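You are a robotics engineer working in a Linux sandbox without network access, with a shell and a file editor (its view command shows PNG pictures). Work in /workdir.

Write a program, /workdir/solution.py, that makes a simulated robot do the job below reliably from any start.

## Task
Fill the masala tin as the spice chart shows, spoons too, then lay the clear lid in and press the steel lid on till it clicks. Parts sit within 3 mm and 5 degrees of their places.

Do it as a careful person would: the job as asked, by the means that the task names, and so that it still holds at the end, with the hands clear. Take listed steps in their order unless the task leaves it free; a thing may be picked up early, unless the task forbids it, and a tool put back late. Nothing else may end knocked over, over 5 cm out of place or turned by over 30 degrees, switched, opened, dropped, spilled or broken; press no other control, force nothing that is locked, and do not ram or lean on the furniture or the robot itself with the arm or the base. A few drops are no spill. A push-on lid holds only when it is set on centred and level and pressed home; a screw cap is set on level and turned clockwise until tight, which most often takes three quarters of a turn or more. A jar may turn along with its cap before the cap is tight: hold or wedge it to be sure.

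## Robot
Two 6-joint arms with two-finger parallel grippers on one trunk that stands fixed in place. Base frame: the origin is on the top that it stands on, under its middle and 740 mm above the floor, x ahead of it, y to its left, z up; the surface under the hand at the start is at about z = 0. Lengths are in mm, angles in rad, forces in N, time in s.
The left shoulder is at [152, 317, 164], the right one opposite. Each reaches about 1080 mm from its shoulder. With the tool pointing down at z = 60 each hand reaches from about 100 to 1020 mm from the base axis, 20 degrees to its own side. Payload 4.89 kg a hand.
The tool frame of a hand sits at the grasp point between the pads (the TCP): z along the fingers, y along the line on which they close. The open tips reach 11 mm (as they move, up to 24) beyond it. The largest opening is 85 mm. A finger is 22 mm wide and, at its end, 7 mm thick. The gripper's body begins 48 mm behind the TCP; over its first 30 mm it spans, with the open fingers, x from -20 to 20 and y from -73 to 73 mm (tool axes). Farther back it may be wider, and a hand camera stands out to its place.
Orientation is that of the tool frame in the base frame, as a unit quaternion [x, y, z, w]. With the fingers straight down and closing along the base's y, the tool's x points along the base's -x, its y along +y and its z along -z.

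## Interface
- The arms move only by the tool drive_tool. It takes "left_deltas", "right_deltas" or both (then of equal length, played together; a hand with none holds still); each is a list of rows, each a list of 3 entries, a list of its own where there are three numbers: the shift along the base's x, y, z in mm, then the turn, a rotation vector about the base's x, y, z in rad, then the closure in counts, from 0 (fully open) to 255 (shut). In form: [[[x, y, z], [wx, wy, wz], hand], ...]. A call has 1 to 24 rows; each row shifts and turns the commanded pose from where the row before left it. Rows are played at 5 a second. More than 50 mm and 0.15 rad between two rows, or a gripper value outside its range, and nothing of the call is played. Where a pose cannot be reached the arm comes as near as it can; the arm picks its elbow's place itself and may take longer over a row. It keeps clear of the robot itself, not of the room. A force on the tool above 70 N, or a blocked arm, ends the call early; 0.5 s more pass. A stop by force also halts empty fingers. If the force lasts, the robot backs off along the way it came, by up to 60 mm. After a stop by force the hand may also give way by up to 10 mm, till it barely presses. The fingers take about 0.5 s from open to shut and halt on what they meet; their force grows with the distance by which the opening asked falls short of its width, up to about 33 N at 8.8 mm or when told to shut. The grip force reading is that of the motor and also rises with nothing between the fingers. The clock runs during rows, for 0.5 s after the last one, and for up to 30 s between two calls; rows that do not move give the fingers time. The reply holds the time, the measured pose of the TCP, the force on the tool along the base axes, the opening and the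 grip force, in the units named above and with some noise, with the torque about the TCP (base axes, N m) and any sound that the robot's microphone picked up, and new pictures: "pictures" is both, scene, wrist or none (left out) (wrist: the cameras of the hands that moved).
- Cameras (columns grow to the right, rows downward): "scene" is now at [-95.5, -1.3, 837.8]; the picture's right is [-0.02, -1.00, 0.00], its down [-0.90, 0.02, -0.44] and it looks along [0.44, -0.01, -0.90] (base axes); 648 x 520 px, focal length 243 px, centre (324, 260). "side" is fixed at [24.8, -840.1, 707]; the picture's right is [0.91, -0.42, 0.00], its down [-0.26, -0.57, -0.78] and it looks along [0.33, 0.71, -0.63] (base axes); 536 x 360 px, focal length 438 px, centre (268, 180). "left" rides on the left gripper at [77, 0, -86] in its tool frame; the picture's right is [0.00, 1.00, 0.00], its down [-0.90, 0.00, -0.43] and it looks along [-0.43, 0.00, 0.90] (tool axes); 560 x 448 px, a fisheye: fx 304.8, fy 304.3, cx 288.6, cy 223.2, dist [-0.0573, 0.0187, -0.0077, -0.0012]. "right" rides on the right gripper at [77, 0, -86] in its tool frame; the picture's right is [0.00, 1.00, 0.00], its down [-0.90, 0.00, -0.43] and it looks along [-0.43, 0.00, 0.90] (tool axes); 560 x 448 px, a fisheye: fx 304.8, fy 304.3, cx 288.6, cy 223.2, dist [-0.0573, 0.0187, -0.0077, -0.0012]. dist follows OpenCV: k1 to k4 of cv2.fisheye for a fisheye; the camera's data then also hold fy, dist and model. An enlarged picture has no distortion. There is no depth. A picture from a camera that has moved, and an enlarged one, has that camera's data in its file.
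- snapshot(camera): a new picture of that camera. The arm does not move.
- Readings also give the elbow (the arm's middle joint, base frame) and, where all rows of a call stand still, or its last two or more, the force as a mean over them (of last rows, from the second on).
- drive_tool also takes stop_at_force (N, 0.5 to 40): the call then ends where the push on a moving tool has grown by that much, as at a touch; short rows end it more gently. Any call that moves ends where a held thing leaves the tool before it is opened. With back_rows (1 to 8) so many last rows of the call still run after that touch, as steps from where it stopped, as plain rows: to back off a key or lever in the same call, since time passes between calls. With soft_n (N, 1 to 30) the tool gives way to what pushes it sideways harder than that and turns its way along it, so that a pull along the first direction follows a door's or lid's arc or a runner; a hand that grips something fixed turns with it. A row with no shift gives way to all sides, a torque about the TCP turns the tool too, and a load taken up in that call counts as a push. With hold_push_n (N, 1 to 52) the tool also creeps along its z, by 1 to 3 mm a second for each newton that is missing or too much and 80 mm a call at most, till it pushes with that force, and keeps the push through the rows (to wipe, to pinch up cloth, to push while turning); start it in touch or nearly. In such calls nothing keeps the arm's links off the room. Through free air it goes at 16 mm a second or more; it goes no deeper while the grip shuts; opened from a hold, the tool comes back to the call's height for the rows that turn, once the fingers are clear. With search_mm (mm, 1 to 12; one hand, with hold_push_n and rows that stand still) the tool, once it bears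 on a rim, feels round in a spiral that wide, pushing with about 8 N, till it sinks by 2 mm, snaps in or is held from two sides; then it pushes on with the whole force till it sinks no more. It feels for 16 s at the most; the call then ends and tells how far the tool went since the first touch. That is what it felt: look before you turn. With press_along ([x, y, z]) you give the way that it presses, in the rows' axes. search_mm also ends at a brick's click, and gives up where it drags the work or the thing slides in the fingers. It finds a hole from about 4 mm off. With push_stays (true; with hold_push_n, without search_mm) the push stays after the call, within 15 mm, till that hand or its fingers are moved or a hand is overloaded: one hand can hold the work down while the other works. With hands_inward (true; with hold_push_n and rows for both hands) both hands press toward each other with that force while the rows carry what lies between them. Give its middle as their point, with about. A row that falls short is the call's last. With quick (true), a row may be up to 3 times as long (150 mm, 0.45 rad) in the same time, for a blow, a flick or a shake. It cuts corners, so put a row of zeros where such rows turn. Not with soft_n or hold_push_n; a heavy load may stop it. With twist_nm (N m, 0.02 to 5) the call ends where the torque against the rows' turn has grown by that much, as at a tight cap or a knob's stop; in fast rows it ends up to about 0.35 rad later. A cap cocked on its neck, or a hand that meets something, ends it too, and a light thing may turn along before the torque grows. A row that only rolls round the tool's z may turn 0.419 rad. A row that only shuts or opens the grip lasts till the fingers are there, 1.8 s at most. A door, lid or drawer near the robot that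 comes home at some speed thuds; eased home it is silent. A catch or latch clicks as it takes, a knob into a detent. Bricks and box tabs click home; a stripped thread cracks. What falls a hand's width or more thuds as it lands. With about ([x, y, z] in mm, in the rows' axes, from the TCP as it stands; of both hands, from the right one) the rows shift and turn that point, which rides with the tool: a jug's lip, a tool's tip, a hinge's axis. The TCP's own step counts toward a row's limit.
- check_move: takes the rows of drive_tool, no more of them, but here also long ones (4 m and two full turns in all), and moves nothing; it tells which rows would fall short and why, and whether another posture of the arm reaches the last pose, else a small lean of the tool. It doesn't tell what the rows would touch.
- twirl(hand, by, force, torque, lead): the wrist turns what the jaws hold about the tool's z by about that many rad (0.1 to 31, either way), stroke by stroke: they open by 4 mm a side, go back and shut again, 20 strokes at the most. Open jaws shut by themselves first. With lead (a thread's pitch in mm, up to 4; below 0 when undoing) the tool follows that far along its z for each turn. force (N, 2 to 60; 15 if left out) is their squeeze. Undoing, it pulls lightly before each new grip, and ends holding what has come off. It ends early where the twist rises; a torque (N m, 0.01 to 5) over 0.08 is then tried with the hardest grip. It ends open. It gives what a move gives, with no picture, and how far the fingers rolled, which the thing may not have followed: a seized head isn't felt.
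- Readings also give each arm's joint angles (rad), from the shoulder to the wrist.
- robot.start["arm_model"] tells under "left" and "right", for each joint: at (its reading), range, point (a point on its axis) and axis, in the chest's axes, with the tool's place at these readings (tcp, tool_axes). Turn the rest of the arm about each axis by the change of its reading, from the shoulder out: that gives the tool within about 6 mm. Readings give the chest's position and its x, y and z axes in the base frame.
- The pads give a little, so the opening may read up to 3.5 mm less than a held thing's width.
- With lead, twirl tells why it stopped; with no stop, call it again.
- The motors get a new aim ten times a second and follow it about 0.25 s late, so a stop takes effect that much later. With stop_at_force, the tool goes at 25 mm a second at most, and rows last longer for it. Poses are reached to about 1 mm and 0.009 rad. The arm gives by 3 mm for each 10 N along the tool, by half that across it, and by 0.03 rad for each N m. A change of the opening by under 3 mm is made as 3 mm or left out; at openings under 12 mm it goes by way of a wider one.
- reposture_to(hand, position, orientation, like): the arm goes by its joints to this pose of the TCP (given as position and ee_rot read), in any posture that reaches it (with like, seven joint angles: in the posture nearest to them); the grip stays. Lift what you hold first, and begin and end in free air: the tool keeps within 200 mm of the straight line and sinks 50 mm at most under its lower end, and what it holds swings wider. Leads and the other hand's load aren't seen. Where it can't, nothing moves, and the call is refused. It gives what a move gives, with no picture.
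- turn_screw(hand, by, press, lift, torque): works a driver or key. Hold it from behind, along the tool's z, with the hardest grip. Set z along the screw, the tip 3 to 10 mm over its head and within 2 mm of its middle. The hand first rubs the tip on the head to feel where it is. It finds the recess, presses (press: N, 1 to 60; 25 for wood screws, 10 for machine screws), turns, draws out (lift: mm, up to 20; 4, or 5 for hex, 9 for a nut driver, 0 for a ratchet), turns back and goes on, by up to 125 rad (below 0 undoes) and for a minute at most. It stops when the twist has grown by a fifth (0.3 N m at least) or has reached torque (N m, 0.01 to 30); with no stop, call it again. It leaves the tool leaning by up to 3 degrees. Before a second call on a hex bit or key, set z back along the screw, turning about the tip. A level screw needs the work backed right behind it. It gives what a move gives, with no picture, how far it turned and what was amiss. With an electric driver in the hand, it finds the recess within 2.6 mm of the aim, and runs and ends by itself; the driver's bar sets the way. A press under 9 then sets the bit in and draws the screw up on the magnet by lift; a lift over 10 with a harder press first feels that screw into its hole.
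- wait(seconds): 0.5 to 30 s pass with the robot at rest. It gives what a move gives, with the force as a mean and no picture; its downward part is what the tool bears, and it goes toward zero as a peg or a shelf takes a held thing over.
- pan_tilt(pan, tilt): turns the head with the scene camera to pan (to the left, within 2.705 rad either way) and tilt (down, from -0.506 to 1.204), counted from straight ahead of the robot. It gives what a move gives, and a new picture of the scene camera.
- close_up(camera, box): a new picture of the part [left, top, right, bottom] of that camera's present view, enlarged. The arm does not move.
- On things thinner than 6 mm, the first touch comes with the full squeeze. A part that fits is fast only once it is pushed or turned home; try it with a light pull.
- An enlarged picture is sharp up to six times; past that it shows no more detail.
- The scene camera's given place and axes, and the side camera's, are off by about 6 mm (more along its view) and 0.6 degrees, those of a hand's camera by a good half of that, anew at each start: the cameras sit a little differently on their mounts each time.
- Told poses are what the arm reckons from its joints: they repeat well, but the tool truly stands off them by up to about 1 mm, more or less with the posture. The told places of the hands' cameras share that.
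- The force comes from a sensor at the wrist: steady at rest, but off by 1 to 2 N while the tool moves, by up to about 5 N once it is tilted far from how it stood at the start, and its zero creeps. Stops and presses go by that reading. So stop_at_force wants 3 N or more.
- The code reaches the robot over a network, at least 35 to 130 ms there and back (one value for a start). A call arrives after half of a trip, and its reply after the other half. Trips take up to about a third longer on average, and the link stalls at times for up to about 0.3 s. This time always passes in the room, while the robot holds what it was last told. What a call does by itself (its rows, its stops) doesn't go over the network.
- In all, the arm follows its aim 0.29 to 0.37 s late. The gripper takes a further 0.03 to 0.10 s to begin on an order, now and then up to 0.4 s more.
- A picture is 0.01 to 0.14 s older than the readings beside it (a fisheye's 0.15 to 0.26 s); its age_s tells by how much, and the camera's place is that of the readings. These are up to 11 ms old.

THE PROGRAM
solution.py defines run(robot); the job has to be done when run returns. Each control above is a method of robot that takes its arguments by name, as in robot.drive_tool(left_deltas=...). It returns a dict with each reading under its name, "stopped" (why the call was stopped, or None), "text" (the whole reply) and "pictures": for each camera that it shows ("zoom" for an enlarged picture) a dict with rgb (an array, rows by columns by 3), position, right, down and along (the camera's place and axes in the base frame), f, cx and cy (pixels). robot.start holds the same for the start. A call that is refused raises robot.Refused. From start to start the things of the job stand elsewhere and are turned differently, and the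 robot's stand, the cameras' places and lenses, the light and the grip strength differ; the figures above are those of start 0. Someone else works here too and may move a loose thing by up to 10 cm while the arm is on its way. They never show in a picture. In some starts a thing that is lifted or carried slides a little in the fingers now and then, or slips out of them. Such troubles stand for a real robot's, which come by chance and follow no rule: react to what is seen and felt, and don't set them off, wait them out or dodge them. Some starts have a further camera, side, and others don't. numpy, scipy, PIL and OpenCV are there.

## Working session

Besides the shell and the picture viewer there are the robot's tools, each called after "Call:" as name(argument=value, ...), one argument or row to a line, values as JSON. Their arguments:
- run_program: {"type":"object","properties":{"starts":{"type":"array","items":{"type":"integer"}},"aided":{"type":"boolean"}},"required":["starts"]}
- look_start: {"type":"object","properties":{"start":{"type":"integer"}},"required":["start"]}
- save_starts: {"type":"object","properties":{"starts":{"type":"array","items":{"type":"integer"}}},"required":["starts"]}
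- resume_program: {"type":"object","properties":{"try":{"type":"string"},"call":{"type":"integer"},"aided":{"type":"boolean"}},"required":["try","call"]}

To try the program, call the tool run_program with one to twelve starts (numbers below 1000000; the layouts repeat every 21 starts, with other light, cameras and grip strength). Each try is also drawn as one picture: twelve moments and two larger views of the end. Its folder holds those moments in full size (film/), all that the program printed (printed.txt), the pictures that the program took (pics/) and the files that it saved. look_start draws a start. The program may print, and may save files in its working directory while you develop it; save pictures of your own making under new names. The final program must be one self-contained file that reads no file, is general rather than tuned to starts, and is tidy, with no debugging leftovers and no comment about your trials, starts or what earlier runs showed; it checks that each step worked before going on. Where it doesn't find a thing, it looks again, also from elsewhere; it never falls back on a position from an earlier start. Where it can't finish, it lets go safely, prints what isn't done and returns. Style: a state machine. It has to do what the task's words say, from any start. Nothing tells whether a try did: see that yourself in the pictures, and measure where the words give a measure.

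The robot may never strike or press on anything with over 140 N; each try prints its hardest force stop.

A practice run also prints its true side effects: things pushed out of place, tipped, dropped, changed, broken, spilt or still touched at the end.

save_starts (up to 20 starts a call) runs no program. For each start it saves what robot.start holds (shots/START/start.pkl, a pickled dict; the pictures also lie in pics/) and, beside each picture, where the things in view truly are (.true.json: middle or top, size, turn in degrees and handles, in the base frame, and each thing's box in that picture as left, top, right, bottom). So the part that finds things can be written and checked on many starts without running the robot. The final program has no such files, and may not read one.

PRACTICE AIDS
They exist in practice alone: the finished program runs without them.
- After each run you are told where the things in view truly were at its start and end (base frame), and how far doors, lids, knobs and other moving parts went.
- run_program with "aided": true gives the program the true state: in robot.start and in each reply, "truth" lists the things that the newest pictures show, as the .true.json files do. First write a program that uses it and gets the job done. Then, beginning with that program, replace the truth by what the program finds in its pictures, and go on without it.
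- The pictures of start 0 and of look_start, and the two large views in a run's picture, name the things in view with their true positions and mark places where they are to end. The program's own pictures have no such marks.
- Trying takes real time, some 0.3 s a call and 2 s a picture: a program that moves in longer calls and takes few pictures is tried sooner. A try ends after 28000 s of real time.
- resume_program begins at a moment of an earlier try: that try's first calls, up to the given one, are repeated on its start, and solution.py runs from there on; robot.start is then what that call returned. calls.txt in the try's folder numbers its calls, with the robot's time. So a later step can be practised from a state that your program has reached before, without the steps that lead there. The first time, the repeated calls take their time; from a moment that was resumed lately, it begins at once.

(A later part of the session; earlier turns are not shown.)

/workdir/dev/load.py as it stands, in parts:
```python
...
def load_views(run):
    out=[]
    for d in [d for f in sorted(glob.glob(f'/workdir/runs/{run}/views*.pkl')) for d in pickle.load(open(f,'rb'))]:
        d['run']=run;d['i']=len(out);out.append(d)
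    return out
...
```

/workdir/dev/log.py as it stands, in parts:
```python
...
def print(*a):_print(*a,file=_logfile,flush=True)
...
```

```bash
cd /workdir && sed -n 1,340p src/7_job.py
```

```text
# ---------------------------------------------------------------------------------- the job

SLOT_ORDER = (0, 3, 4, 2, 1, 5, 6)  # the leaflet's order; 0 is the middle, then clockwise from the far side


class State(Enum):
    SURVEY = auto()
    READ_CHART = auto()
    SEARCH = auto()
    CALIBRATE = auto()
    CHOOSE = auto()
    EXAMINE = auto()
    APPROACH = auto()
    GRASP = auto()
    SET_ASIDE = auto()
    TURN_OVER = auto()
    PUT = auto()
    INSPECT = auto()
    NUDGE_CUP = auto()
    NUDGE_SPOON = auto()
    PRESS = auto()
    RECOVER = auto()
    FINISH = auto()


@dataclass(eq=False)
class Step:
    """One part to be put in its place; slot is where that is on the chart."""
    kind: Kind
    spice: str = ""
    slot: int = 0
    thing: Thing = None
    tries: Counter = field(default_factory=Counter)
    failed: list = field(default_factory=list)

    def __str__(self):
        return f"{self.spice} {self.kind.name}".strip()


class Job:
    """The state machine. Each state is the method of its name, and returns the next state."""

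    def __init__(self, robot):
        self.rig = Rig(robot)
        self.world = self.rig.world
        self.arm = self.world.arms[0]
        self.steps, self.step = [], None
        self.pattern_yaw = 0.0
        self.closed = False
        self.placing = self.pick = self.hold = None
        self.last_seen = self.tin_seen_by = None
        self.strayed = set()  # kinds of which a part has gone missing above the table
        self.troubles = []

    def run(self):
        state = State.SURVEY
        for _ in range(600):
            if state is State.FINISH:
                break
            try:
                state = getattr(self, state.name.lower())()
            except Trouble as trouble:
                print(f"{state.name.lower()}: {trouble}")
                self.troubles.append(trouble)
                state = State.RECOVER if len(self.troubles) < 25 else State.FINISH
        self.finish()

    # What is where

    @property
    def tin(self):
        return self.world.all(TIN)[0]

    @property
    def calibrated(self):
        return all(arm.camera_error is not None for arm in self.world.arms)

    def contents(self):
        held = self.hold and self.hold.thing
        return [thing for thing in self.world.things if thing.kind is not TIN and thing is not held
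                and thing.place[2] > 0 and apart(thing.place, self.tin.place) < TIN.radius]

    def missing(self):
        kinds = COUNTS if self.calibrated else [TIN]
        return [kind for kind in kinds if len(self.world.all(kind)) < COUNTS[kind]]

    def fallen(self):
        return [thing for thing in self.world.things if thing.fallen]

    def places(self, step):
        """Where a step's part belongs in the tin and, for a spoon, also the middle of its cup."""
        place = self.tin.place + (RING_RADIUS if step.slot else 0) * heading(self.pattern_yaw - (step.slot - 1) * np.pi / 3)
        if step.kind is not SPOON:
            return [place + SEATS[TIN, step.kind] * UP]
        cups = [cup.place for cup in self.world.all(CUP) if apart(cup.place, place) < 10]
        return [middle + SPICE_TOP * UP for middle in [place + TIN_FLOOR * UP, *cups]]

    def target(self, step):
        """Where to leave a step's part; a spoon goes a hair toward its bowl, for the fingers' sake."""
        yaw = self.pattern_yaw - np.pi / 2
        return Thing(step.kind, np.mean(self.places(step), 0) - 0.6 * (step.kind is SPOON) * heading(yaw), yaw, step.spice)

    def slide_target(self, step):
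        """Where to slide a step's part, if at all: to its place or, for a spoon, to where the fingers fit round it."""
        thing = step.thing
        if step.kind not in LIDS and not thing.upset and length(thing.place - self.target(step).place) < 15:
            return self.target(step)
        for cup in self.world.all(CUP):
            place = cup.place + SPICE_TOP * UP - 3 * heading(thing.yaw)
            if step.kind is SPOON and not thing.tilt and 2 < length(thing.place - place) < 18:
                return replace(thing, place=place)
        return None

    def is_placed(self, step):
        """Whether a step's part is in its place; the margins widen once it has been corrected a few times."""
        if step.thing is None or step.thing.place[2] != self.target(step).place[2]:
            return False
        patience = min(step.tries["nudge"] + max(step.tries["put"] - 1, 0), 3) / 3
        margin = {CUP: 1.6 + 1.1 * patience, SPOON: 1.9 + patience}.get(step.kind, 4.5)
        askew = step.kind is SPOON and abs(wrap(step.thing.yaw - self.target(step).yaw)) > 0.045 + 0.035 * patience
        return not askew and all(apart(step.thing.place, place) < margin for place in self.places(step))

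    def use(self, arm):
        """Makes this the working arm, with the other one out of its way."""
        if arm is not self.arm:
            self.arm.park()
            self.arm = arm

    def look_at(self, aim, distance, arms=None, turn=None, pitch=0.0):
        """Brings a hand over a point and returns its view; turn asks for a turn of the wrist."""
        yaws, pitches = np.array(list(product(around(24), np.radians([0, 20, -20, 35, -35, 50])))).T
        options = []
        for arm in arms or self.world.arms:
            poses = arm.unwound(backed_off(np.column_stack([np.tile(aim, (len(yaws), 1)), yaws, pitches]), distance))
            room, own = self.world.margins(arm, poses, WIDE_OPEN)
            own = np.minimum(own, self.world.margins(arm, poses, WIDE_OPEN, sight_line(distance))[1] + 10)
            costs = 0.2 * effort(poses, arm.pose) if turn is None else 90 * np.abs(twist(arm.hand, poses) - turn)
            costs += 400 * np.abs(pitches - pitch)
            options += [(cost + 60 * (arm is not self.arm), arm, pose)
                        for cost, pose, fits in zip(costs, poses, (room > 12) & (own > 0)) if fits]
        for _, arm, pose in sorted(options, key=lambda option: option[0])[:4]:
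            self.use(arm)
            path = arm.route(pose)
            if path:
                arm.follow(path)
                if arm.opening < WIDE_OPEN - 5:
                    arm.set_opening(WIDE_OPEN)
                return arm.look()
        return None

    def scene(self, pan=0.0, tilt=1.15):
        return self.rig.view(self.rig.call("pan_tilt", pan=pan, tilt=tilt)["pictures"]["scene"])

    def close_up(self, scene, points):
        """The scene camera's enlarged view of these points."""
        pixels = np.clip(scene.project(points), 0, scene.sight.shape[::-1])
        box = [*pixels.min(0).tolist(), *pixels.max(0).tolist()]
        return self.rig.view(self.rig.call("close_up", camera="scene", box=box)["pictures"]["zoom"])

    def note_table(self, view, kinds=COUNTS):
        for thing in take_stock(view, self.world, kinds, self.strayed):
            self.forget(thing)

    def note_tin(self, view, weight=1.0):
        """Measures the tin and what shows in it, which counts with this weight; returns what was not found."""
        tin, contents = self.tin, sorted(self.contents(), key=lambda thing: -thing.place[2])
        lids = [thing for thing in contents if thing.kind in LIDS]
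        landmark = lids[0] if lids and lids[0].kind is STEEL_LID else tin
        found = locate(view, self.world, landmark, [tin, *contents])
        if found is None:
            return [landmark]
        shift = (found.place - tin.place) * [1, 1, 0]
        for thing in (tin, *contents):
            thing.place = thing.place + shift
        landmark.place, unseen = found.place, []
        for thing in [] if self.hold else lids[:1] or contents:
            found = measure(view, thing)
            if found is None:
                unseen.append(thing)
            else:
                thing.place = thing.place + weight * (found.place - thing.place)
                thing.yaw += weight * wrap(found.yaw - thing.yaw)
        return unseen

    def suspect(self, view):
        """Marks the likeliest place at which a strayed part may lie askew, to be examined."""
        kinds = [kind for kind in self.missing() if kind in self.strayed]
        if kinds and TIN not in self.missing() and not self.fallen():
            places = [np.r_[place[:2], 20] for place in (self.last_seen, self.tin.place, *odd_spots(view, self.world))
                      if all(apart(place, mirage) > 50 for mirage in self.world.mirages)]
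            places.sort(key=lambda place: apart(place, self.last_seen))
            self.world.things += [Thing(kinds[0], place, fallen=True) for place in places[:1]]

    def forget(self, thing):
        """Strikes a part that is not where it was from the world, together with what lay in it."""
        self.last_seen = thing.place
        self.strike([thing] + [other for other in self.world.things if (thing.kind, other.kind) in SEATS
                               and other.place[2] > thing.place[2] and apart(other.place, thing.place) < thing.kind.radius])

    def strike(self, lost):
        self.strayed |= {thing.kind for thing in lost if thing.place[2] > 0 or thing.fallen or thing.upset}
        self.world.things = [thing for thing in self.world.things if thing not in lost]
        for step in self.steps:
            if step.thing in lost:
                step.thing = None

    # The states

    def survey(self):
        """Finds the table and its walls, and clears the arms away from the view."""
        self.world.table = find_table([self.scene()])
        for arm in self.world.arms:
            arm.set_opening(WIDE_OPEN)
            arm.choose_rest()
        self.world.table = find_table([self.scene(0.5), self.scene()])
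        self.pattern_yaw = self.world.table.yaw
        return State.READ_CHART

    def read_chart(self):
        """Finds the two boards and turns the chart into the list of steps."""
        for pan in (self.world.table.yaw, self.world.table.yaw - 0.4, self.world.table.yaw + 0.4):
            scene = self.scene(pan, 0.9)
            self.world.boards = find_boards(scene, self.world.table)
            if not self.world.boards:
                continue
            self.world.table.reach_under(self.world.boards)
            chart = self.world.boards[0]
            reading = read_chart(self.close_up(scene, chart.corners(30)), chart)
            if reading:
                spices, with_spoon = reading
                self.steps = ([Step(CUP, spices[slot], slot) for slot in SLOT_ORDER]
                              + [Step(SPOON, spices[slot], slot) for slot in with_spoon]
                              + [Step(CLEAR_LID), Step(STEEL_LID)])
                return State.SEARCH
        raise Trouble("the spice chart could not be read")

    def search(self):
        """Looks over the table until every part is accounted for; before the calibration, only for the tin."""
        for pan in (0, 0.4, -0.4):
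            if TIN in self.missing() and not self.calibrated:
                self.note_table(self.scene(pan), [TIN])
        cells = grid([-120, -760], [680, 800], 20)
        wanted = np.minimum(self.world.table.inset(cells), from_feet(cells)) > 20
        focus, spread = (np.array([280, 0]), 500) if self.last_seen is None else (self.last_seen, 120)
        for distance in (200, 140, 260):
            unseen = wanted.copy()
            for _ in range(14):
                if self.fallen() or not self.missing():
                    return State.CHOOSE if self.calibrated else State.CALIBRATE
                unseen &= self.world.room(cells + 2 * UP) > 10
                if not unseen.any():
                    break
                need = ndimage.gaussian_filter(unseen * np.exp(-apart(cells, focus) / spread), 3) * unseen
                aim = cells[np.unravel_index(np.argmax(need), need.shape)]
                unseen[apart(cells, aim) < 50] = False
                view = self.look_at(aim, distance)
                if view is not None:
                    self.note_table(view, COUNTS if self.calibrated else [TIN])
                    self.suspect(view)
                    seen = view.without(self.world.all(TIN)).sample(cells)[1] & view.sample(cells + 40 * UP)[1]
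                    seen &= view.grain(cells) < 1.1
                    unseen[ndimage.binary_erosion(seen, border_value=1)] = False
        print("Not found:", ", ".join(kind.name for kind in self.missing()))
        return State.FINISH

    def calibrate(self):
        """Learns how a hand's camera sits on its mount, from views of the tin's rim from all sides."""
        arm = min(self.world.arms, key=lambda arm: (arm.camera_error is not None, arm is not self.arm))
        sightings = []
        for turn, distance in ((2.2, 150), (1.1, 60), (0, 170), (-1.1, 60), (-2.2, 110)):
            view = self.look_at(self.tin.place + TIN.height * UP, distance, [arm], turn)
            found = view and measure(view, self.tin, 35, least_score=0.45)
            if found:
                self.tin.place = found.place * [1, 1, 0]
                sightings.append((view, arm.axes, found))
        error, disagreement = fit_camera(sightings) if len(sightings) > 2 else (None, np.inf)
        if disagreement > 0.6 + 0.1 * len(self.troubles):
            self.forget(self.tin)
            raise Trouble("the tin did not stay in its place for the calibration")
        arm.camera_error = error
        views = [view.corrected(axes, error) for view, axes, _ in sightings]
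        self.world.boards = [fit_board(views, board) for board in self.world.boards]
        self.note_tin(views[-1])
        for view in views:
            self.note_table(view)
        return State.CHOOSE if self.calibrated else State.CALIBRATE

    def choose(self):
        """Takes the first step that is not done."""
        if self.fallen():
            return State.EXAMINE
        if self.missing():
            return State.SEARCH
        self.strayed, self.world.mirages = set(), []
        name_cups(self.world)
        self.bind_parts()
        covered = max([0] + [index for index, step in enumerate(self.steps)
                             if step.kind in LIDS and step.thing in self.contents()])
        open_steps = [step for step in self.steps[covered:] if not self.is_placed(step)]
        if not open_steps:
            return State.PRESS
        self.step = step = max(open_steps, key=lambda step: step.thing.upset)
        if max(step.tries["put"], step.tries["nudge"]) > 7 or step.tries["approach"] > 24:
            return State.FINISH
        if self.slide_target(step):
            return State.NUDGE_CUP if step.kind is CUP else State.NUDGE_SPOON
        return State.APPROACH

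    def bind_parts(self):
        for step in self.steps:
            if step.kind is CUP:
                step.thing = next(cup for cup in self.world.all(CUP) if cup.spice == step.spice)
            elif step.thing is None:
                spare = [thing for thing in self.world.all(step.kind) if all(thing is not each.thing for each in self.steps)]
                step.thing = min(spare, key=lambda thing: apart(thing.place, self.target(step).place))

    def examine(self):
        """Looks at a fallen part from several sides, to learn how it has landed."""
        thing, views = self.fallen()[0], []
        kind = thing.kind
        distance, pitch = (85, 0.0) if kind is SPOON else (110 + kind.radius / 2, -0.35)
        for turn in (2.4, 0.8, -0.8, -2.4):
            view = self.look_at(thing.place + kind.middle, distance, [self.arm] if views else None, turn, pitch)
            views += [view] if view else []
        self.strike([thing])
        found = find_askew(views, self.world, kind, thing.place, self.rig.random)
        if kind is SPOON and (not found.tilt if found else thing.place[2] == 0):
            found = side_up(views, found or thing)
        if found is None:
            self.world.mirages.append(thing.place)
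        else:
            self.world.things.append(found)
        return State.CHOOSE if len(self.world.mirages) < 12 else State.FINISH

    def approach(self):
        """Brings the open hand just over the part, and checks that the part is where it was."""
        step, thing = self.step, self.step.thing
        step.tries["approach"] += 1
```

```bash
cd /workdir && sed -n 341,670p src/7_job.py
```

```text
        self.placing = Righting(self.world) if thing.flipped else Placing(self.world, thing, self.target(step))
        direct = [] if thing.tilt else list(self.placing.picks(thing))
        easy = [pick for pick in direct if pick.roomy and not pick.count_like(step.failed)]
        self.pick, path = (self.reachable(easy) or self.reachable(direct + list(shifting_picks(self.world, thing)))
                           or (None, None))
        if self.pick is None:
            raise Trouble(f"the {thing} is out of reach")
        if self.pick.direct and (self.tin_seen_by is None or thing.kind in LIDS and self.tin_seen_by is not self.arm):
            return State.INSPECT
        arm, grip = self.arm, self.pick.grip
        arm.set_opening(self.pick.opening)
        arm.follow(path)
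        for _ in range(3):
            before, view = replace(thing), arm.look()
            shown = unblocked(view, self.world, thing)
            found = locate(shown, self.world, thing) if measurable(shown, thing) else thing
            if found is None:
                step.failed.append(self.pick)
            if thing in self.contents() and (found is None or apart(found.place, thing.place) > 6):
                return State.INSPECT
            if found is None:
                self.forget(thing)
                return State.SEARCH
            thing.place, thing.yaw = found.place, found.yaw
            self.note_table(view)
            if self.missing():
                return State.SEARCH
            turn = wrap(thing.yaw - before.yaw) if grip.turn is not None else 0.0
            if apart(thing.place, before.place) > 12 or abs(turn) > 0.3:
                return State.CHOOSE
            self.pick.pose = grip.poses(arm, thing, self.pick.pose[4], self.pick.pose[3:4] + turn)[0]
            if apart(thing.place, before.place) < 3 and abs(turn) < 0.1:
                name_cups(self.world)
                return State.GRASP if thing.kind is not CUP or thing.spice == self.step.spice else State.CHOOSE
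            arm.move(grip.hover(self.pick.pose))
        return State.CHOOSE

    def reachable(self, picks):
        """The best pick that its arm has a way to, with that way."""
        for pick in varied([replace(pick, score=pick.score - 20 * pick.count_like(self.step.failed)) for pick in picks], 6):
            self.use(pick.arm)
            path = pick.arm.route(pick.grip.hover(pick.pose), then=[pick.pose, shifted(pick.pose, 14 * UP)],
                                  opening=pick.opening)
            if path:
                return pick, path
        return None

    def grasp(self):
        """Lowers the fingers round the part, shuts them if it is between them, and lifts it a little."""
        arm, pick, thing = self.arm, self.pick, self.pick.thing
        hover = pick.grip.hover(pick.pose)
        if arm.move(hover, pick.pose, step=5, stop_at_force=6) and effort(arm.pose, pick.pose) > 3:
            self.step.failed.append(pick)
            arm.move(hover)
            raise Trouble(f"the fingers met something on the way to the {thing}")
        view = unblocked(arm.look(), self.world, thing)
        found = measure(view, thing) if measurable(view, thing) else thing
        if found is None or apart(found.place, thing.place) > (6 if thing.flipped else 3):
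            self.step.failed.append(pick)
            arm.move(hover)
            return State.CHOOSE
        pick.pose = shifted(pick.pose, found.place - thing.place)
        thing.place = found.place
        arm.trim(pick.pose)
        LOG['F']=arm.reading('force')
        arm.set_opening(pick.grip.shut)
        if not pick.grip.holds(arm):
            self.step.failed.append(pick)
            arm.set_opening(pick.opening)
            arm.move(hover)
            raise Trouble(f"the fingers did not close on the {thing}")
        self.hold = Hold(arm, thing, pick.grip)
        if pick.direct and thing.flipped:
            return State.TURN_OVER
        by_tin = apart(thing.place, self.tin.place) < TIN.radius + thing.upset * thing.kind.radius
        lowest = thing.place[2] + thing.kind.waist - thing.kind.middle_height(thing.tilt)
        arm.move(shifted(arm.pose, max(14, by_tin * (TIN.height + 12 - lowest)) * UP), step=7)
        return State.PUT if pick.direct else State.SET_ASIDE

    def check_hold(self, view):
        """Measures how the part lies in the hand; tells whether that is still much as it was taken."""
        hold, pose = self.hold, self.arm.pose
        if not hold.grip.holds(self.arm):
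            raise Trouble(f"the {hold.thing} has slipped out")
        found = measure_held(view, hold.carried(pose))
        return hold.note(found) < 4 if found else self.step.tries["put"] > 3

    def carry(self, goal, then):
        """Takes the held part to a pose, if it can without passing over other parts."""
        hold = self.hold
        loose = [thing for thing in self.world.loose() if thing not in (hold.thing, self.tin)]

        def beside(things, poses):
            places = poses[:, :3] + turned(hold.offset, poses[:, 3])
            gaps = [apart(places, thing.place) - thing.kind.radius - hold.thing.kind.radius for thing in things]
            return np.min([*gaps, np.full(len(poses), 99)], 0)

        shunned = [] if hold.thing.kind in LIDS else [loose + [self.tin], loose + self.contents()]
        for things in (*shunned, loose, []):
            path = self.arm.route(goal, hold.load(), [hold.thing], then, partial(beside, things))
            if path:
                self.arm.follow(path, step=22)
                return True
        return False

    def lower(self, pose, beyond=4):
        """Lowers the held part until it bears on something; returns how far short of the pose that was."""
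        self.arm.lift(pose[2] - beyond - self.arm.position[2], 4, stop_at_force=4)
        return self.arm.position[2] - pose[2]

    def let_go(self, opening):
        thing, found = self.hold.thing, self.hold.carried(self.arm.pose)
        self.arm.set_opening(opening)
        thing.place, thing.yaw = np.r_[found.place[:2], self.world.support(thing.kind, found.place)], found.yaw
        thing.fallen, self.hold = thing.upset, None

    def set_aside(self):
        """Puts the held part on a free spot, to be taken again with a better grip."""
        hold = self.hold
        for _, pose in zip(range(5), spots_aside(self.world, hold, self.placing)):
            if self.carry(shifted(pose, 20 * UP), [pose, hold.grip.hover(pose)]):
                self.lower(pose, beyond=14)
                self.let_go(hold.grip.opening)
                self.arm.move(hold.grip.hover(self.arm.pose))
                return State.CHOOSE
        raise Trouble(f"there is no free spot for the {hold.thing}")

    def turn_over(self):
        """Tips a spoon that lies upside down over its bowl's edge, so that it settles the right way up."""
        arm, spoon = self.arm, self.hold.thing
        arm.move(*somersault(self.pick.pose, spoon), step=15)
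        self.let_go(BY_FOOT.opening)
        self.forget(spoon)
        arm.move(shifted(arm.pose, 50 * UP), step=15)
        return State.SEARCH

    def put_poses(self, yaws=None):
        """The poses that leave the held part in its place, best first."""
        hold, target = self.hold, self.target(self.step)
        if hold.thing.kind is SPOON:
            yaws = np.array([target.yaw - hold.turn])
        poses = hold.poses(target.place, around(240) if yaws is None else yaws)
        scores = rate_puts(self.world, self.arm, poses, hold.thing, hold.grip, target, -2.5)
        scores -= 0.4 * np.abs(poses[:, 3] - self.arm.pose[3])
        return [poses[index] for index in np.argsort(-scores) if np.isfinite(scores[index])]

    def tin_has_stayed(self, above):
        """Looks past a held lid that is about to hide the tin."""
        for side in (1, -1):
            if self.carry(shifted(above, 60 * side * heading(above[3] + np.pi / 2)), [above]):
                found = measure(self.arm.look().without([self.hold.carried(self.arm.pose)]), self.tin)
                return found is not None and apart(found.place, self.tin.place) < 4
        return True

    def wind_in(self, above):
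        """Circles down past the rim of the tin, which leaves the clear lid little play; tells whether it got in."""
        helix = [shifted(above, 2.2 * heading(turn) - (11 + 1.1 * turn) * UP) for turn in np.linspace(0, 2.5 * np.pi, 11)]
        return not self.arm.move(*helix, shifted(above, -21 * UP), step=4, stop_at_force=15)

    def set_in(self, pose, above):
        """Lowers the held part from above its place, and lets go of it if it gets there."""
        arm, kind = self.arm, self.step.kind
        self.rig.heard_click = False
        if kind is CLEAR_LID and not self.wind_in(above) or self.lower(pose) > (8.5 if kind in LIDS else 2.5):
            arm.move(above, step=15)
            return False
        if kind is not CLEAR_LID:
            arm.trim(pose)
        self.let_go(self.hold.grip.width + RELEASE)
        arm.lift(20, 8)
        return True

    def put(self):
        """Carries the part over its place, lines it up by sight, and sets it down."""
        arm, step = self.arm, self.step
        step.tries["put"] += 1
        poses = self.check_hold(arm.look()) and self.put_poses()
        if not poses:
            return State.SET_ASIDE
        if step.kind in LIDS and not self.tin_has_stayed(over_tin(poses[0], self.target(step))):
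            self.tin_seen_by = None
            return State.SET_ASIDE
        for pose in poses[:60:15]:
            if self.carry(over_tin(pose, self.target(step)), [pose]):
                break
        else:
            return State.SET_ASIDE
        for _ in range(4):
            view = arm.look()
            if step.kind not in LIDS and self.tin in self.note_tin(view):
                self.tin_seen_by = None
                return State.SET_ASIDE
            poses = self.check_hold(view) and self.put_poses(pose[3] + np.radians(np.arange(-8, 9)))
            if not poses:
                return State.SET_ASIDE
            pose, above = poses[0], over_tin(poses[0], self.target(step))
            lined_up = apart(above, arm.pose) < 5
            arm.move(above)
            if lined_up and self.set_in(pose, above):
                return State.INSPECT
            if lined_up and step.kind in LIDS:
                break
        self.tin_seen_by = None
        return State.SET_ASIDE

    def inspect(self):
        """Measures everything in the tin from above, and from a second side before it finds fault."""
        arm = self.arm
        if arm.pose[2] < TIN.height + 50:
            arm.lift(TIN.height + 55 - arm.pose[2], 25)
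        other_side, looks = np.copysign(1.2, -twist(arm.hand, arm.pose)[0]), 1
        for turn in (None, other_side, -other_side):
            view = self.look_at(self.tin.place + TIN.height * UP, 75, [arm], turn)
            unseen = self.note_tin(view, 1 / looks) if view is not None else [self.tin]
            if not unseen:
                self.tin_seen_by = arm
                if looks > 1 or all(self.is_placed(step) for step in self.steps if step.thing in self.contents()):
                    return State.CHOOSE
                looks += 1
        for thing in unseen if looks == 1 else []:
            self.forget(thing)
        return State.CHOOSE

    def reach_over(self, start, end, opening):
        """Brings a hand over the start of a short level stroke; returns the stroke's poses for that hand."""
        for arm, turn in product(sorted(self.world.arms, key=lambda arm: arm is not self.arm), (0, np.pi)):
            first = arm.unwound(np.array([start + [0, 0, 0, turn, 0]]))[0]
            above, last = shifted(first, 45 * UP), first + end - start
            if self.world.margins(arm, np.array([above, first, last]), opening)[1].min() >= 0:
                self.use(arm)
                path = arm.route(above, then=[first, last])
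                if path:
                    arm.follow(path)
                    arm.set_opening(opening)
                    return first, last
        raise Trouble(f"the {self.step} is out of reach")

    def nudge_cup(self):
        """Slides a cup in the tin to its place by spreading the fingertips inside it."""
        cup, target = self.step.thing, self.target(self.step)
        self.step.tries["nudge"] += 1
        spread = 2 * (np.sqrt(CUP.rings[0][0] ** 2 - FINGER_HALF_WIDTH ** 2) - 7) + 0.8
        height, yaw = (CUP.height - 4 + tip_reach(spread)) * UP, bearing(target.place - cup.place) + np.pi / 2
        start, end = self.reach_over(*(np.r_[thing.place + height, yaw, 0] for thing in (cup, target)), 20)
        if measure(self.arm.look(), cup) and not self.arm.move(start, step=5, stop_at_force=5):
            self.arm.move(end, step=3)
            self.arm.trim(end)
            self.arm.set_opening(spread)
            self.arm.set_opening(24)
        return State.INSPECT

    def nudge_spoon(self):
        """Slides and turns a spoon in its cup with the shut fingertips resting on it."""
        spoon, target = self.step.thing, self.slide_target(self.step)
        self.step.tries["nudge"] += 1
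        start = np.r_[spoon.place + (SPOON.height + tip_reach(0)) * UP, spoon.yaw, 0]
        stroke = np.r_[(target.place - spoon.place)[:2], 0, wrap(target.yaw - spoon.yaw), 0]
        start, _ = self.reach_over(start, start + stroke, 0)
        arm = self.arm
        if arm.move(shifted(start, 5 * UP), shifted(start, -4 * UP), step=3, stop_at_force=3) and arm.pose[2] < start[2] + 3:
            arm.lift(-1.5, 2)
            arm.glide(stroke)
        return State.INSPECT

    def press(self):
        """Presses on the steel lid's knob with the shut fingers until the lid clicks home."""
        self.step = step = self.steps[-1]
        step.tries["press"] += 1
        if step.tries["press"] > 4:
            return State.FINISH
        arm = self.arm
        knob = arm.unwound(np.array([[*(step.thing.place + (STEEL_LID.height + tip_reach(0)) * UP), arm.pose[3], 0]]))[0]
        above = shifted(knob, 25 * UP)
        arm.set_opening(0)
        arm.travel(above)
        arm.move(shifted(knob, -8 * UP), step=3, stop_at_force=4)
        arm.drive(arm.still(20), hold_push_n=50)
        self.closed = self.rig.heard_click
        arm.take_aim(arm.pose)
        arm.move(above)
        return State.FINISH if self.closed else State.INSPECT

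    def recover(self):
        """Gets the hand into a known state after something went wrong."""
        arm, hold = self.arm, self.hold
        if not self.steps:
            return State.SURVEY if len(self.troubles) < 3 else State.FINISH
        if hold and hold.grip.holds(arm):
            arm.lift(max(TIN.height + 15 - hold.carried(arm.pose).place[2], 0), 15)
            self.note_tin(arm.look().without([hold.carried(arm.pose)]))
            self.tin_seen_by = None
            return State.SET_ASIDE
        if hold:
            hold.thing.place = hold.carried(arm.pose).place
            self.forget(hold.thing)
            self.hold = self.tin_seen_by = None
        if arm.pose[2] < 150:
            arm.move(backed_off(arm.pose, (150 - arm.pose[2]) / np.cos(arm.pose[4])), step=15)
        thing = self.step and self.step.thing
        if not self.calibrated or self.missing():
            return State.SEARCH
        if thing and (thing.upset or thing in self.world.loose()):
            self.forget(thing)
            return State.SEARCH
        return State.INSPECT

    def finish(self):
        """Leaves the hands empty and clear, and tells what is not done."""
        try:
            if self.hold:
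                self.lower(shifted(self.arm.pose, -self.hold.carried(self.arm.pose).place[2] * UP))
                self.let_go(self.hold.grip.width + 2 * RELEASE)
                self.arm.move(backed_off(self.arm.pose, 50), step=15)
            self.arm.park()
        except Trouble as trouble:
            print(f"The hand could not be cleared: {trouble}")
        if self.closed:
            print("The tin is filled and closed.")
        elif self.steps and not self.missing():
            left = [f"place the {step}" for step in self.steps if not self.is_placed(step)]
            print("Not done:", ", ".join(left + ["press the steel lid on"]))
        else:
            print("Not done: the tin is not filled and closed.")


def run(robot):
    Job(robot).run()
```

```bash
cd /workdir && cat dev/t_boards.py dev/sv.py dev/log.py dev/build.sh; ls runs | tr '\n' ' '; du -sh runs; df -h . | tail -1
```

```text
from calib import *
import time
np.set_printoptions(suppress=True,precision=2,linewidth=200);ims=[]
for r in RUNS:
    V=[d for d in load_views(r) if d['state']=='read_chart'];v=make_view(V[0]);t0=time.time();B=find_boards(v,Table(*V[0]['table']));dt=time.time()-t0
    w=World();world_from_truth(w,true_things(int(r.split('start')[1])));TB=sorted(w.boards,key=lambda b:b.width)
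    z=make_view(V[1]);rd=read_chart(z,B[0])
    print(r,'%.1fs'%dt,[(str(b.foot-t.foot),round(float(np.degrees(b.yaw-t.yaw)),1),round(float(b.score),2)) for b,t in zip(B,TB)],rd and [s[:3] for s in rd[0]],rd and rd[1],np.array(DBG[-1][1]))
    c=DBG[-1][2];R,U=np.meshgrid(np.arange(-170,170),np.arange(345,-20,-1));im=np.clip(np.exp(z.sample(c.point(R,U))[0])-8,0,255).astype(np.uint8)[...,::-1].copy()
    for m in [np.zeros(3), *(CHART_RING * heading(np.pi / 2 - around(6)))]:cv2.circle(im,(int(170+m[0]),int(345-CHART_MIDDLE-m[1])),int(CHART_DISC),(255,0,255))
    cv2.rectangle(im,(20,345),(320,345-304),(255,0,255));ims.append(im)
print((np.exp(np.mean([d[0] for d in DBG],0))-8).round())
cv2.imwrite('/workdir/v/show.png',np.vstack([np.hstack(ims[:4]),np.hstack(ims[4:])]))
"""sv.py RUN:idx ... : shows views with the robot mask dimmed and the known things' contours"""
from calib import *
K={k.name:k for k in COUNTS}
def rview(d):
    v=cview(d,{d['hand']:d['err']});v.known=[Thing(K[t[0]],t[2],t[3],t[1]) for t in d['things']];return v
def rworld(d,run):
    w=World();w.table=Table(*d['table']);w.things=[Thing(K[t[0]],t[2].copy(),t[3],t[1]) for t in d['things']]
    w.boards=[Board(*b) for b in pickle.loads(pickle.load(open(f'/workdir/runs/{run}/dumps.pkl','rb'))[0])['boards']];return w
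if __name__=='__main__':
    ims=[];C={}
    for a in sys.argv[1:]:
        if ':' in a:r,a=a.split(':')
        if r not in C:C[r]=load_views(r)
        d=C[r][int(a)];v=rview(d);im=v.picture['rgb'][...,::-1].copy();im[v.sight<1e4]=im[v.sight<1e4]*.8+(50,0,0)
        for t in v.known:
            for p in v.project(t.contour()[0][::3]):
                if np.abs(p).max()<2000:cv2.circle(im,tuple(np.round(p).astype(int)),0,(255,0,255))
        im=cv2.resize(im,(560,448));cv2.putText(im,f"{r[4:]} {a} {d['state']}",(5,18),0,0.6,(0,0,255),2);ims.append(im)
    while len(ims)%3 and len(ims)>3:ims.append(ims[0]*0)
    cv2.imwrite('/workdir/v/show.png',np.vstack([np.hstack(ims[k:k+3]) for k in range(0,len(ims),3)]))


# ---- development logging
import pickle,time
np.set_printoptions(suppress=True,precision=1,linewidth=200)
_logfile=open('log.txt','w');_print=print
def print(*a):_print(*a,file=_logfile,flush=True)
LOG=dict(views=[],dumps=[],job=None,state='',n=0,truth={})
_call=Rig.call
def _logged_call(self,control,**a):
    r=_call(self,control,**a);LOG['n']+=1
    if isinstance(r,dict):
        if r.get('truth') and r.get('pictures'):LOG['now']=r['truth']
        if control=='drive_tool' and ('hold_push_n' in a or any(w in r['text'] for w in('click','thud','sound','heard'))):print('   TEXT',[l for l in r['text'].split('\n') if not l.startswith(('left_','right_','chest','head','time'))][:6])
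    return r
Rig.call=_logged_call
_view=Rig.view
def _logged_view(self,picture,arm=None):
    v=_view(self,picture,arm);v.truth=LOG.get('now',[]);j=LOG['job']
    v.index=len(LOG['views'])
    LOG['views'].append(dict(pic={k:(cv2.imencode('.png',x)[1] if k=='rgb' else x) for k,x in picture.items()},truth=v.truth,hand=arm and arm.hand,state=LOG['state'],call=LOG['n'],
        readings={k:x for k,x in self.readings.items() if k.endswith(('position','ee_rot','grip_width'))},err=arm and arm.camera_error,
        step=str(j.step),held=j.hold and (str(j.hold.thing),j.hold.carried(j.arm.pose).place,j.hold.carried(j.arm.pose).yaw),
        things=[(t.kind.name,t.spice,t.place.copy(),t.yaw) for t in self.world.things],table=self.world.table and (self.world.table.yaw,self.world.table.low,self.world.table.high)))
    return v
Rig.view=_logged_view
def _dump(j):
    w=j.world
    return pickle.dumps(dict(call=LOG['n'],step=str(j.step),table=(w.table.yaw,w.table.low,w.table.high),boards=[(b.width,b.foot,b.yaw) for b in w.boards],things=[(t.kind.name,t.place,t.yaw,t.spice,t.colours,t.misses,t.fallen,t.flipped,t.tilt) for t in w.things],
      steps=[(s.kind.name,s.spice,s.slot,w.things.index(s.thing) if s.thing else None,dict(s.tries)) for s in j.steps],pattern=j.pattern_yaw,arm=j.arm.hand,arms=[(a.closure,a.camera_error,a.rest,a.at_rest) for a in w.arms]))
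def _restore(j,d):
    K={k.name:k for k in COUNTS};w=j.world;w.table=Table(*d['table']);w.boards=[Board(*b) for b in d['boards']];w.things=[Thing(K[t[0]],*t[1:]) for t in d['things']]
    j.steps=[Step(K[k],s,n,None if i is None else w.things[i],Counter(t)) for k,s,n,i,t in d['steps']];j.pattern_yaw=d['pattern']
    for a,x in zip(w.arms,d['arms']):
        a.closure,a.camera_error,a.rest,a.at_rest=x
        if a.hand==d['arm']:j.arm=a
    j.strayed=set(j.missing());j.last_seen=j.arm.position*[1,1,0] if d["step"]!="None" else None
    if d["step"]=="None":j.strayed=set()
    Job.survey=lambda self:State.CHOOSE;LOG['n']=d['call']
def _wrap_state(name):
    f=getattr(Job,name)
    def g(self):
        if name=='choose':LOG['dumps'].append(_dump(self))
        LOG['state']=name;t0=time.process_time();n0=LOG['n']
        try:return f(self)
        finally:
            if name!='choose':
                x=''
                if name=='approach' and self.pick:x=f'{self.pick.arm.hand} {self.pick.pose*[1,1,1,57.3,57.3]} w{self.pick.grip.width} a{self.pick.grip.along:.0f} o{self.pick.opening} direct {self.pick.direct} s{self.pick.score:.0f}'
                if name=='inspect' and self.world.all(TIN):x=' '.join(f'{s.spice[:4]}{s.kind.name[:2]}:{apart(s.thing.place,self.target(s).place):.1f}'+('/%.1fdeg'%np.degrees(wrap(s.thing.yaw-self.target(s).yaw)) if s.kind is SPOON else '') for s in self.steps if s.thing and s.thing.place[2]>0)
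                if name in('search','calibrate'):x=' '.join(f'{t.kind.name[:3]}{t.place[:2].round()}' for t in self.world.things)
                if name=='inspect' and str(self.step)=='clear lid' and 'now' in LOG:x+=' TRUE '+_judge(LOG['now'])
                if name=='examine':t=self.world.things[-1];x=f'{t} {t.place} yaw {np.degrees(t.yaw):.0f} tilt {np.degrees(t.tilt):.0f} {t.flipped}  mir {len(self.world.mirages)} true '+str([(o['centre'],o['tilt']) for o in LOG.get('now',[]) if apart(np.array(o['centre']),t.place)<25])
                if name=='grasp':x='w %.1f'%self.arm.opening+' dF '+str(self.arm.reading('force')-LOG.get('F',0))
                print(f"[{n0}] t{self.rig.readings['time_s']:.0f} cpu{time.process_time()-t0:.1f} {name} {self.step} {x}")
    setattr(Job,name,g)
for _s in State:_wrap_state(_s.name.lower())
_lower=Job.lower
def _l(self,pose,**k):
    e=self.arm.position[:2]-pose[:2];r=_lower(self,pose,**k);print('   lower short %.1f'%r,'above',e,'xy err',self.arm.position[:2]-pose[:2],'F',self.arm.reading('force'));return r
Job.lower=_l
_ch=Job.check_hold
def _c(self,view):
    o=self.hold.offset;r=_ch(self,view)
    if not r or length(self.hold.offset-o)>1.5:print('   hold',r,self.hold.offset-o,'w',self.arm.opening)
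    return r
Job.check_hold=_c
_holds=Grip.holds
def _h(self,arm):
    r=_holds(self,arm)
    if not r:print('   no hold',arm.opening,arm.reading('gripper_force'))
    return r
Grip.holds=_h
_fc=fit_camera
def fit_camera(s):
    r=_fc(s);print('   camera',len(s),r[0]*[1,1,1,1e3,1e3,1e3],'spread %.2f'%r[1]);return r
_fa=find_askew
def find_askew(views,world,kind,centre,random):
    r=_fa(views,world,kind,centre,random);print('   askew',kind.name,centre,'views',[v.index for v in views],'score %.2f'%DBG[-1][0],DBG[-1][1]);return r
_su0=side_up
def side_up(views,spoon):
    r=_su0(views,spoon);print('   side',[(round(float(a),1),b.flipped) for a,b in DBG[-1][1:]]);return r
_fg=Job.forget
def _f(self,t):print('   forget',t,t.place);_fg(self,t)
Job.forget=_f
_lc=locate
def locate(view,world,thing,carried=()):
    r=_lc(view,world,thing,carried)
    if r is None or apart(r.place,thing.place)>3:print('   locate',thing,thing.place,'->',r and r.place,'view',getattr(view,'index',None))
    return r
_mh=measure_held
def measure_held(view,thing):
    r=_mh(view,thing)
    if r is None:print('   held unseen, view',view.index)
    return r
_tr=Arm.trim
def _t(self,pose):
    a=self.position[:2]-pose[:2];_tr(self,pose)
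    if np.abs(a).max()>.65:print('   trim',a,'->',self.position[:2]-pose[:2])
Arm.trim=_t
def _judge(T):
    g=lambda n:[t for t in T if t['name']==n];z=lambda t:complex(*t['centre'][:2])
    try:
        c=z(g('masala tin')[0]);names='chilli coriander mustard turmeric cumin cardamom'.split()
        P=np.array([z(g(n+' cup')[0])-c for n in names]);Q=60.5*np.exp(-1j*around(6));a=np.angle((P*Q.conj()).sum());Q=Q*np.exp(1j*a)
        sp=[(round(float(np.abs(z(t)-c-Q[[0,3]]).min()),1),round(float(np.degrees(wrap(np.radians(t['yaw']+90)-a)))),t['centre'][2]) for t in g('spice spoon')]
        return 'salt %.1f ring %s yaw %.1f spoons %s lids %s tilts %s'%(abs(z(g('salt cup')[0])-c),np.abs(P-Q),np.degrees(a),sp,[(round(abs(z(t)-c),1),t['centre'][2]) for t in g('clear inner lid')+g('masala tin lid')],[(t['name'],t['tilt']) for t in T if t['tilt']>1])
    except IndexError:return 'incomplete truth'
def run(robot):
    job=LOG['job']=Job(robot)
    if 'RESUME' in globals():_restore(job,pickle.loads(RESUME))
    try:
        job.run()
        if robot.start.get('truth'):_print('JUDGE',_judge(robot.pan_tilt(pan=0,tilt=1.15)['truth']))
    finally:
        pickle.dump(LOG['dumps'],open('dumps.pkl','wb'));[pickle.dump(LOG['views'][k:k+70],open('views%s.pkl'%('_%02d'%(k//70) if k else ''),'wb')) for k in range(0,len(LOG['views']),70)];_print('closed',job.closed,'troubles',[str(t)[:70] for t in job.troubles][:5],'tries',' '.join(f"{s}:{''.join(k[:2]+str(n) for k,n in s.tries.items())}" for s in job.steps if sum(s.tries.values())>3+2*(s.kind in LIDS) or s.tries['nudge']))
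#!/bin/bash
# build.sh truth | log | final
cd /workdir
case $1 in
 truth) cat src/*.py dev/aid.py dev/truthy.py dev/log.py > solution.py;;
 log) cat src/*.py dev/log.py $2 > solution.py;;
 final) cat src/*.py > solution.py;;
esac
python3 -m py_compile solution.py && wc -l solution.py
003_start5 004_start5 005_start5 006_start0 007_start3 008_start0 009_start0 010_start0 010_start105 010_start21 010_start42 010_start63 010_start84 011_start0 011_start105 011_start126 011_start147 011_start168 011_start189 011_start210 011_start231 011_start252 011_start273 012_start0 013_start0 014_start0 015_start0 016_start0 017_start0 018_start0 019_start0 020_start1 020_start11 020_start16 021_start0 022_start0 023_start0 024_start0 025_start0 026_start1 026_start2 026_start7 027_start4 027_start9 028_start3 029_start1 029_start16 029_start4 029_start9 030_start1 031_start0 031_start2 031_start3 031_start5 031_start6 031_start7 031_start8 031_start9 032_start10 032_start11 032_start12 032_start13 032_start14 032_start15 032_start16 032_start17 032_start18 032_start19 032_start20 032_start7 033_start10 033_start11 033_start12 033_start13 033_start14 033_start15 033_start16 033_start19 034_start19 035_start19 036_start14 037_start14 038_start14 039_start1 039_start11 039_start17 039_start20 040_start22 040_start23 040_start24 040_start25 040_start26 040_start27 040_start28 040_start29 040_start30 040_start31 040_start32 040_start33 041_start29 042_start34 042_start35 042_start36 042_start37 042_start38 042_start39 042_start40 042_start41 042_start43 042_start44 042_start45 042_start46 043_start34 043_start35 043_start38 043_start39 043_start41 043_start45 044_start37 045_start34 045_start35 045_start38 045_start39 045_start41 045_start45 046_start35 047_start43 048_start43 049_start43 050_start43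 051_start47 051_start48 051_start49 051_start50 051_start51 051_start52 051_start53 051_start54 051_start55 051_start56 051_start57 051_start58 052_start56 053_start56 054_start43 055_start59 055_start60 055_start61 055_start62 055_start64 055_start65 056_start43 057_start43 058_start43 059_start66 059_start67 059_start68 059_start69 059_start70 059_start71 060_start72 060_start73 060_start74 060_start75 060_start76 060_start77 9.4G	runs
/dev/vda        252G   12G   70G  15% /
```

```bash
cd /workdir && cat dev/calib.py; cat dev/aid.py | head -60; ls runs/060_start75; cd dev; python3 - <<'E'
from sv import *
V=load_views('060_start75')
print([(i,d['state'],d['hand']) for i,d in enumerate(V[:20])])
print([t for t in V[3]['truth'] if 'cup' not in t['name']])
E
```

```text
"""per-run camera calibration from the recorded calibrate views"""
from load import *
import load
RUNS=['020_start1','020_start11','020_start16','026_start2','027_start4','027_start9']
VERB=0
class FA:
    def __init__(s,d,e):s.axes=Rotation.from_quat(d['readings'][d['hand']+'_ee_rot']).as_matrix();s.camera_error=e
def cview(d,E):
    pic=dict(d['pic']);pic['rgb']=cv2.imdecode(pic['rgb'],1)
    v=View(pic,caps_from(d['readings']),12 if d['hand'] else 0)
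    if d['hand'] and E[d['hand']] is not None:v=v.corrected(FA(d,0).axes,E[d['hand']])
    v.d=d;w=World();world_from_truth(w,d['truth']);v.true=w.things;return v
def calibrate(V):
    E={h:None for h in SIDES};S={}
    for h in SIDES:
        s=S[h]=[]
        for d in V:
            if d['state']=='calibrate' and d['hand']==h:
                v=cview(d,E);t=[t for t in v.true if t.kind is TIN]
                f=t and measure(v,t[0],30)
                if f:s.append((v,FA(d,0).axes,f))
    F={h:fit_camera(S[h]) for h in SIDES};VERB and print([round(float(f[1]),2) for f in F.values()])
    return {h:F[h][0] if F[h][1]<.6 else fit_camera(S[h][2:])[0] for h in SIDES},S
if __name__=='__main__':
    np.set_printoptions(suppress=True,precision=1,linewidth=200)
    out={}
    for r in RUNS:
        V=load_views(r);E,S=calibrate(V);out[r]=E
        for h in SIDES:
            res=[]
            for v,_,f in S[h]:
                w=cview(v.d,E);t=[t for t in w.true if t.kind is TIN][0];g=measure(w,t);res.append(np.r_[(g.place-t.place)[:2],0,g.share])
            res=np.array(res);print(r,h,len(res),E[h]*[1,1,1,1e3,1e3,1e3],'mean',res[:,:2].mean(0),'sd',res[:,:3].std(0).round(2).tolist(),'z %.1f share %.2f'%(res[:,2].mean(),res[:,3].min()))
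    pickle.dump(out,open('/workdir/dev/cal.pkl','wb'))


# ---- development aid: truth
KINDS={'masala tin':TIN,'clear inner lid':CLEAR_LID,'masala tin lid':STEEL_LID,'spice spoon':SPOON}
def world_from_truth(world,truth):
    world.things,world.boards=[],[]
    for t in truth:
        c=np.array(t['centre'],float);n=t['name']
        if n in('masala tin leaflet','spice chart'):
            yaw=np.radians(t['yaw']+90);world.boards.append(Board(t['size'][0],np.r_[c[:2],0]-92*heading(yaw),yaw))
        elif n in KINDS or n.endswith(' cup'):
            world.things.append(Thing(KINDS.get(n,CUP),np.r_[c[:2],t['foot_top_z'][0]],np.radians(t['yaw']),n[:-4] if n.endswith(' cup') else ''))
calls.txt
dumps.pkl
film
film.png
log.txt
pics
printed.txt
solution.py
views.pkl
[(0, 'survey', None), (1, 'survey', None), (2, 'survey', None), (3, 'read_chart', None), (4, 'read_chart', None), (5, 'search', None), (6, 'calibrate', 'left'), (7, 'calibrate', 'left'), (8, 'calibrate', 'left'), (9, 'calibrate', 'left'), (10, 'calibrate', 'left'), (11, 'calibrate', 'right'), (12, 'calibrate', 'right'), (13, 'calibrate', 'right'), (14, 'calibrate', 'right'), (15, 'calibrate', 'right'), (16, 'search', 'right'), (17, 'search', 'right'), (18, 'search', 'left'), (19, 'search', 'right')]
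[{'name': 'masala tin', 'centre': [264.0, 148.0, 33.0], 'size': [190.0, 190.0, 66.0], 'yaw': -87.0, 'tilt': 0, 'foot_top_z': [0.0, 66.0]}, {'name': 'spice spoon', 'centre': [431.0, 253.0, 5.0], 'size': [42.0, 20.0, 10.0], 'yaw': 22.0, 'tilt': 0, 'foot_top_z': [0.0, 11.0]}, {'name': 'spice spoon', 'centre': [420.0, 182.0, 5.0], 'size': [42.0, 20.0, 10.0], 'yaw': 34.0, 'tilt': 0, 'foot_top_z': [0.0, 11.0]}, {'name': 'clear inner lid', 'centre': [301.0, 569.0, 9.0], 'size': [181.0, 181.0, 18.0], 'yaw': 146.0, 'tilt': 0, 'foot_top_z': [0.0, 18.0]}, {'name': 'masala tin lid', 'centre': [162.0, -188.0, 18.0], 'size': [198.0, 198.0, 36.0], 'yaw': 102.0, 'tilt': 0, 'foot_top_z': [0.0, 36.0]}, {'name': 'masala tin leaflet', 'centre': [566.0, 406.0, 133.0], 'size': [420.0, 193.0, 265.0], 'yaw': -84.0, 'tilt': 0, 'foot_top_z': [0.0, 265.0]}]
```

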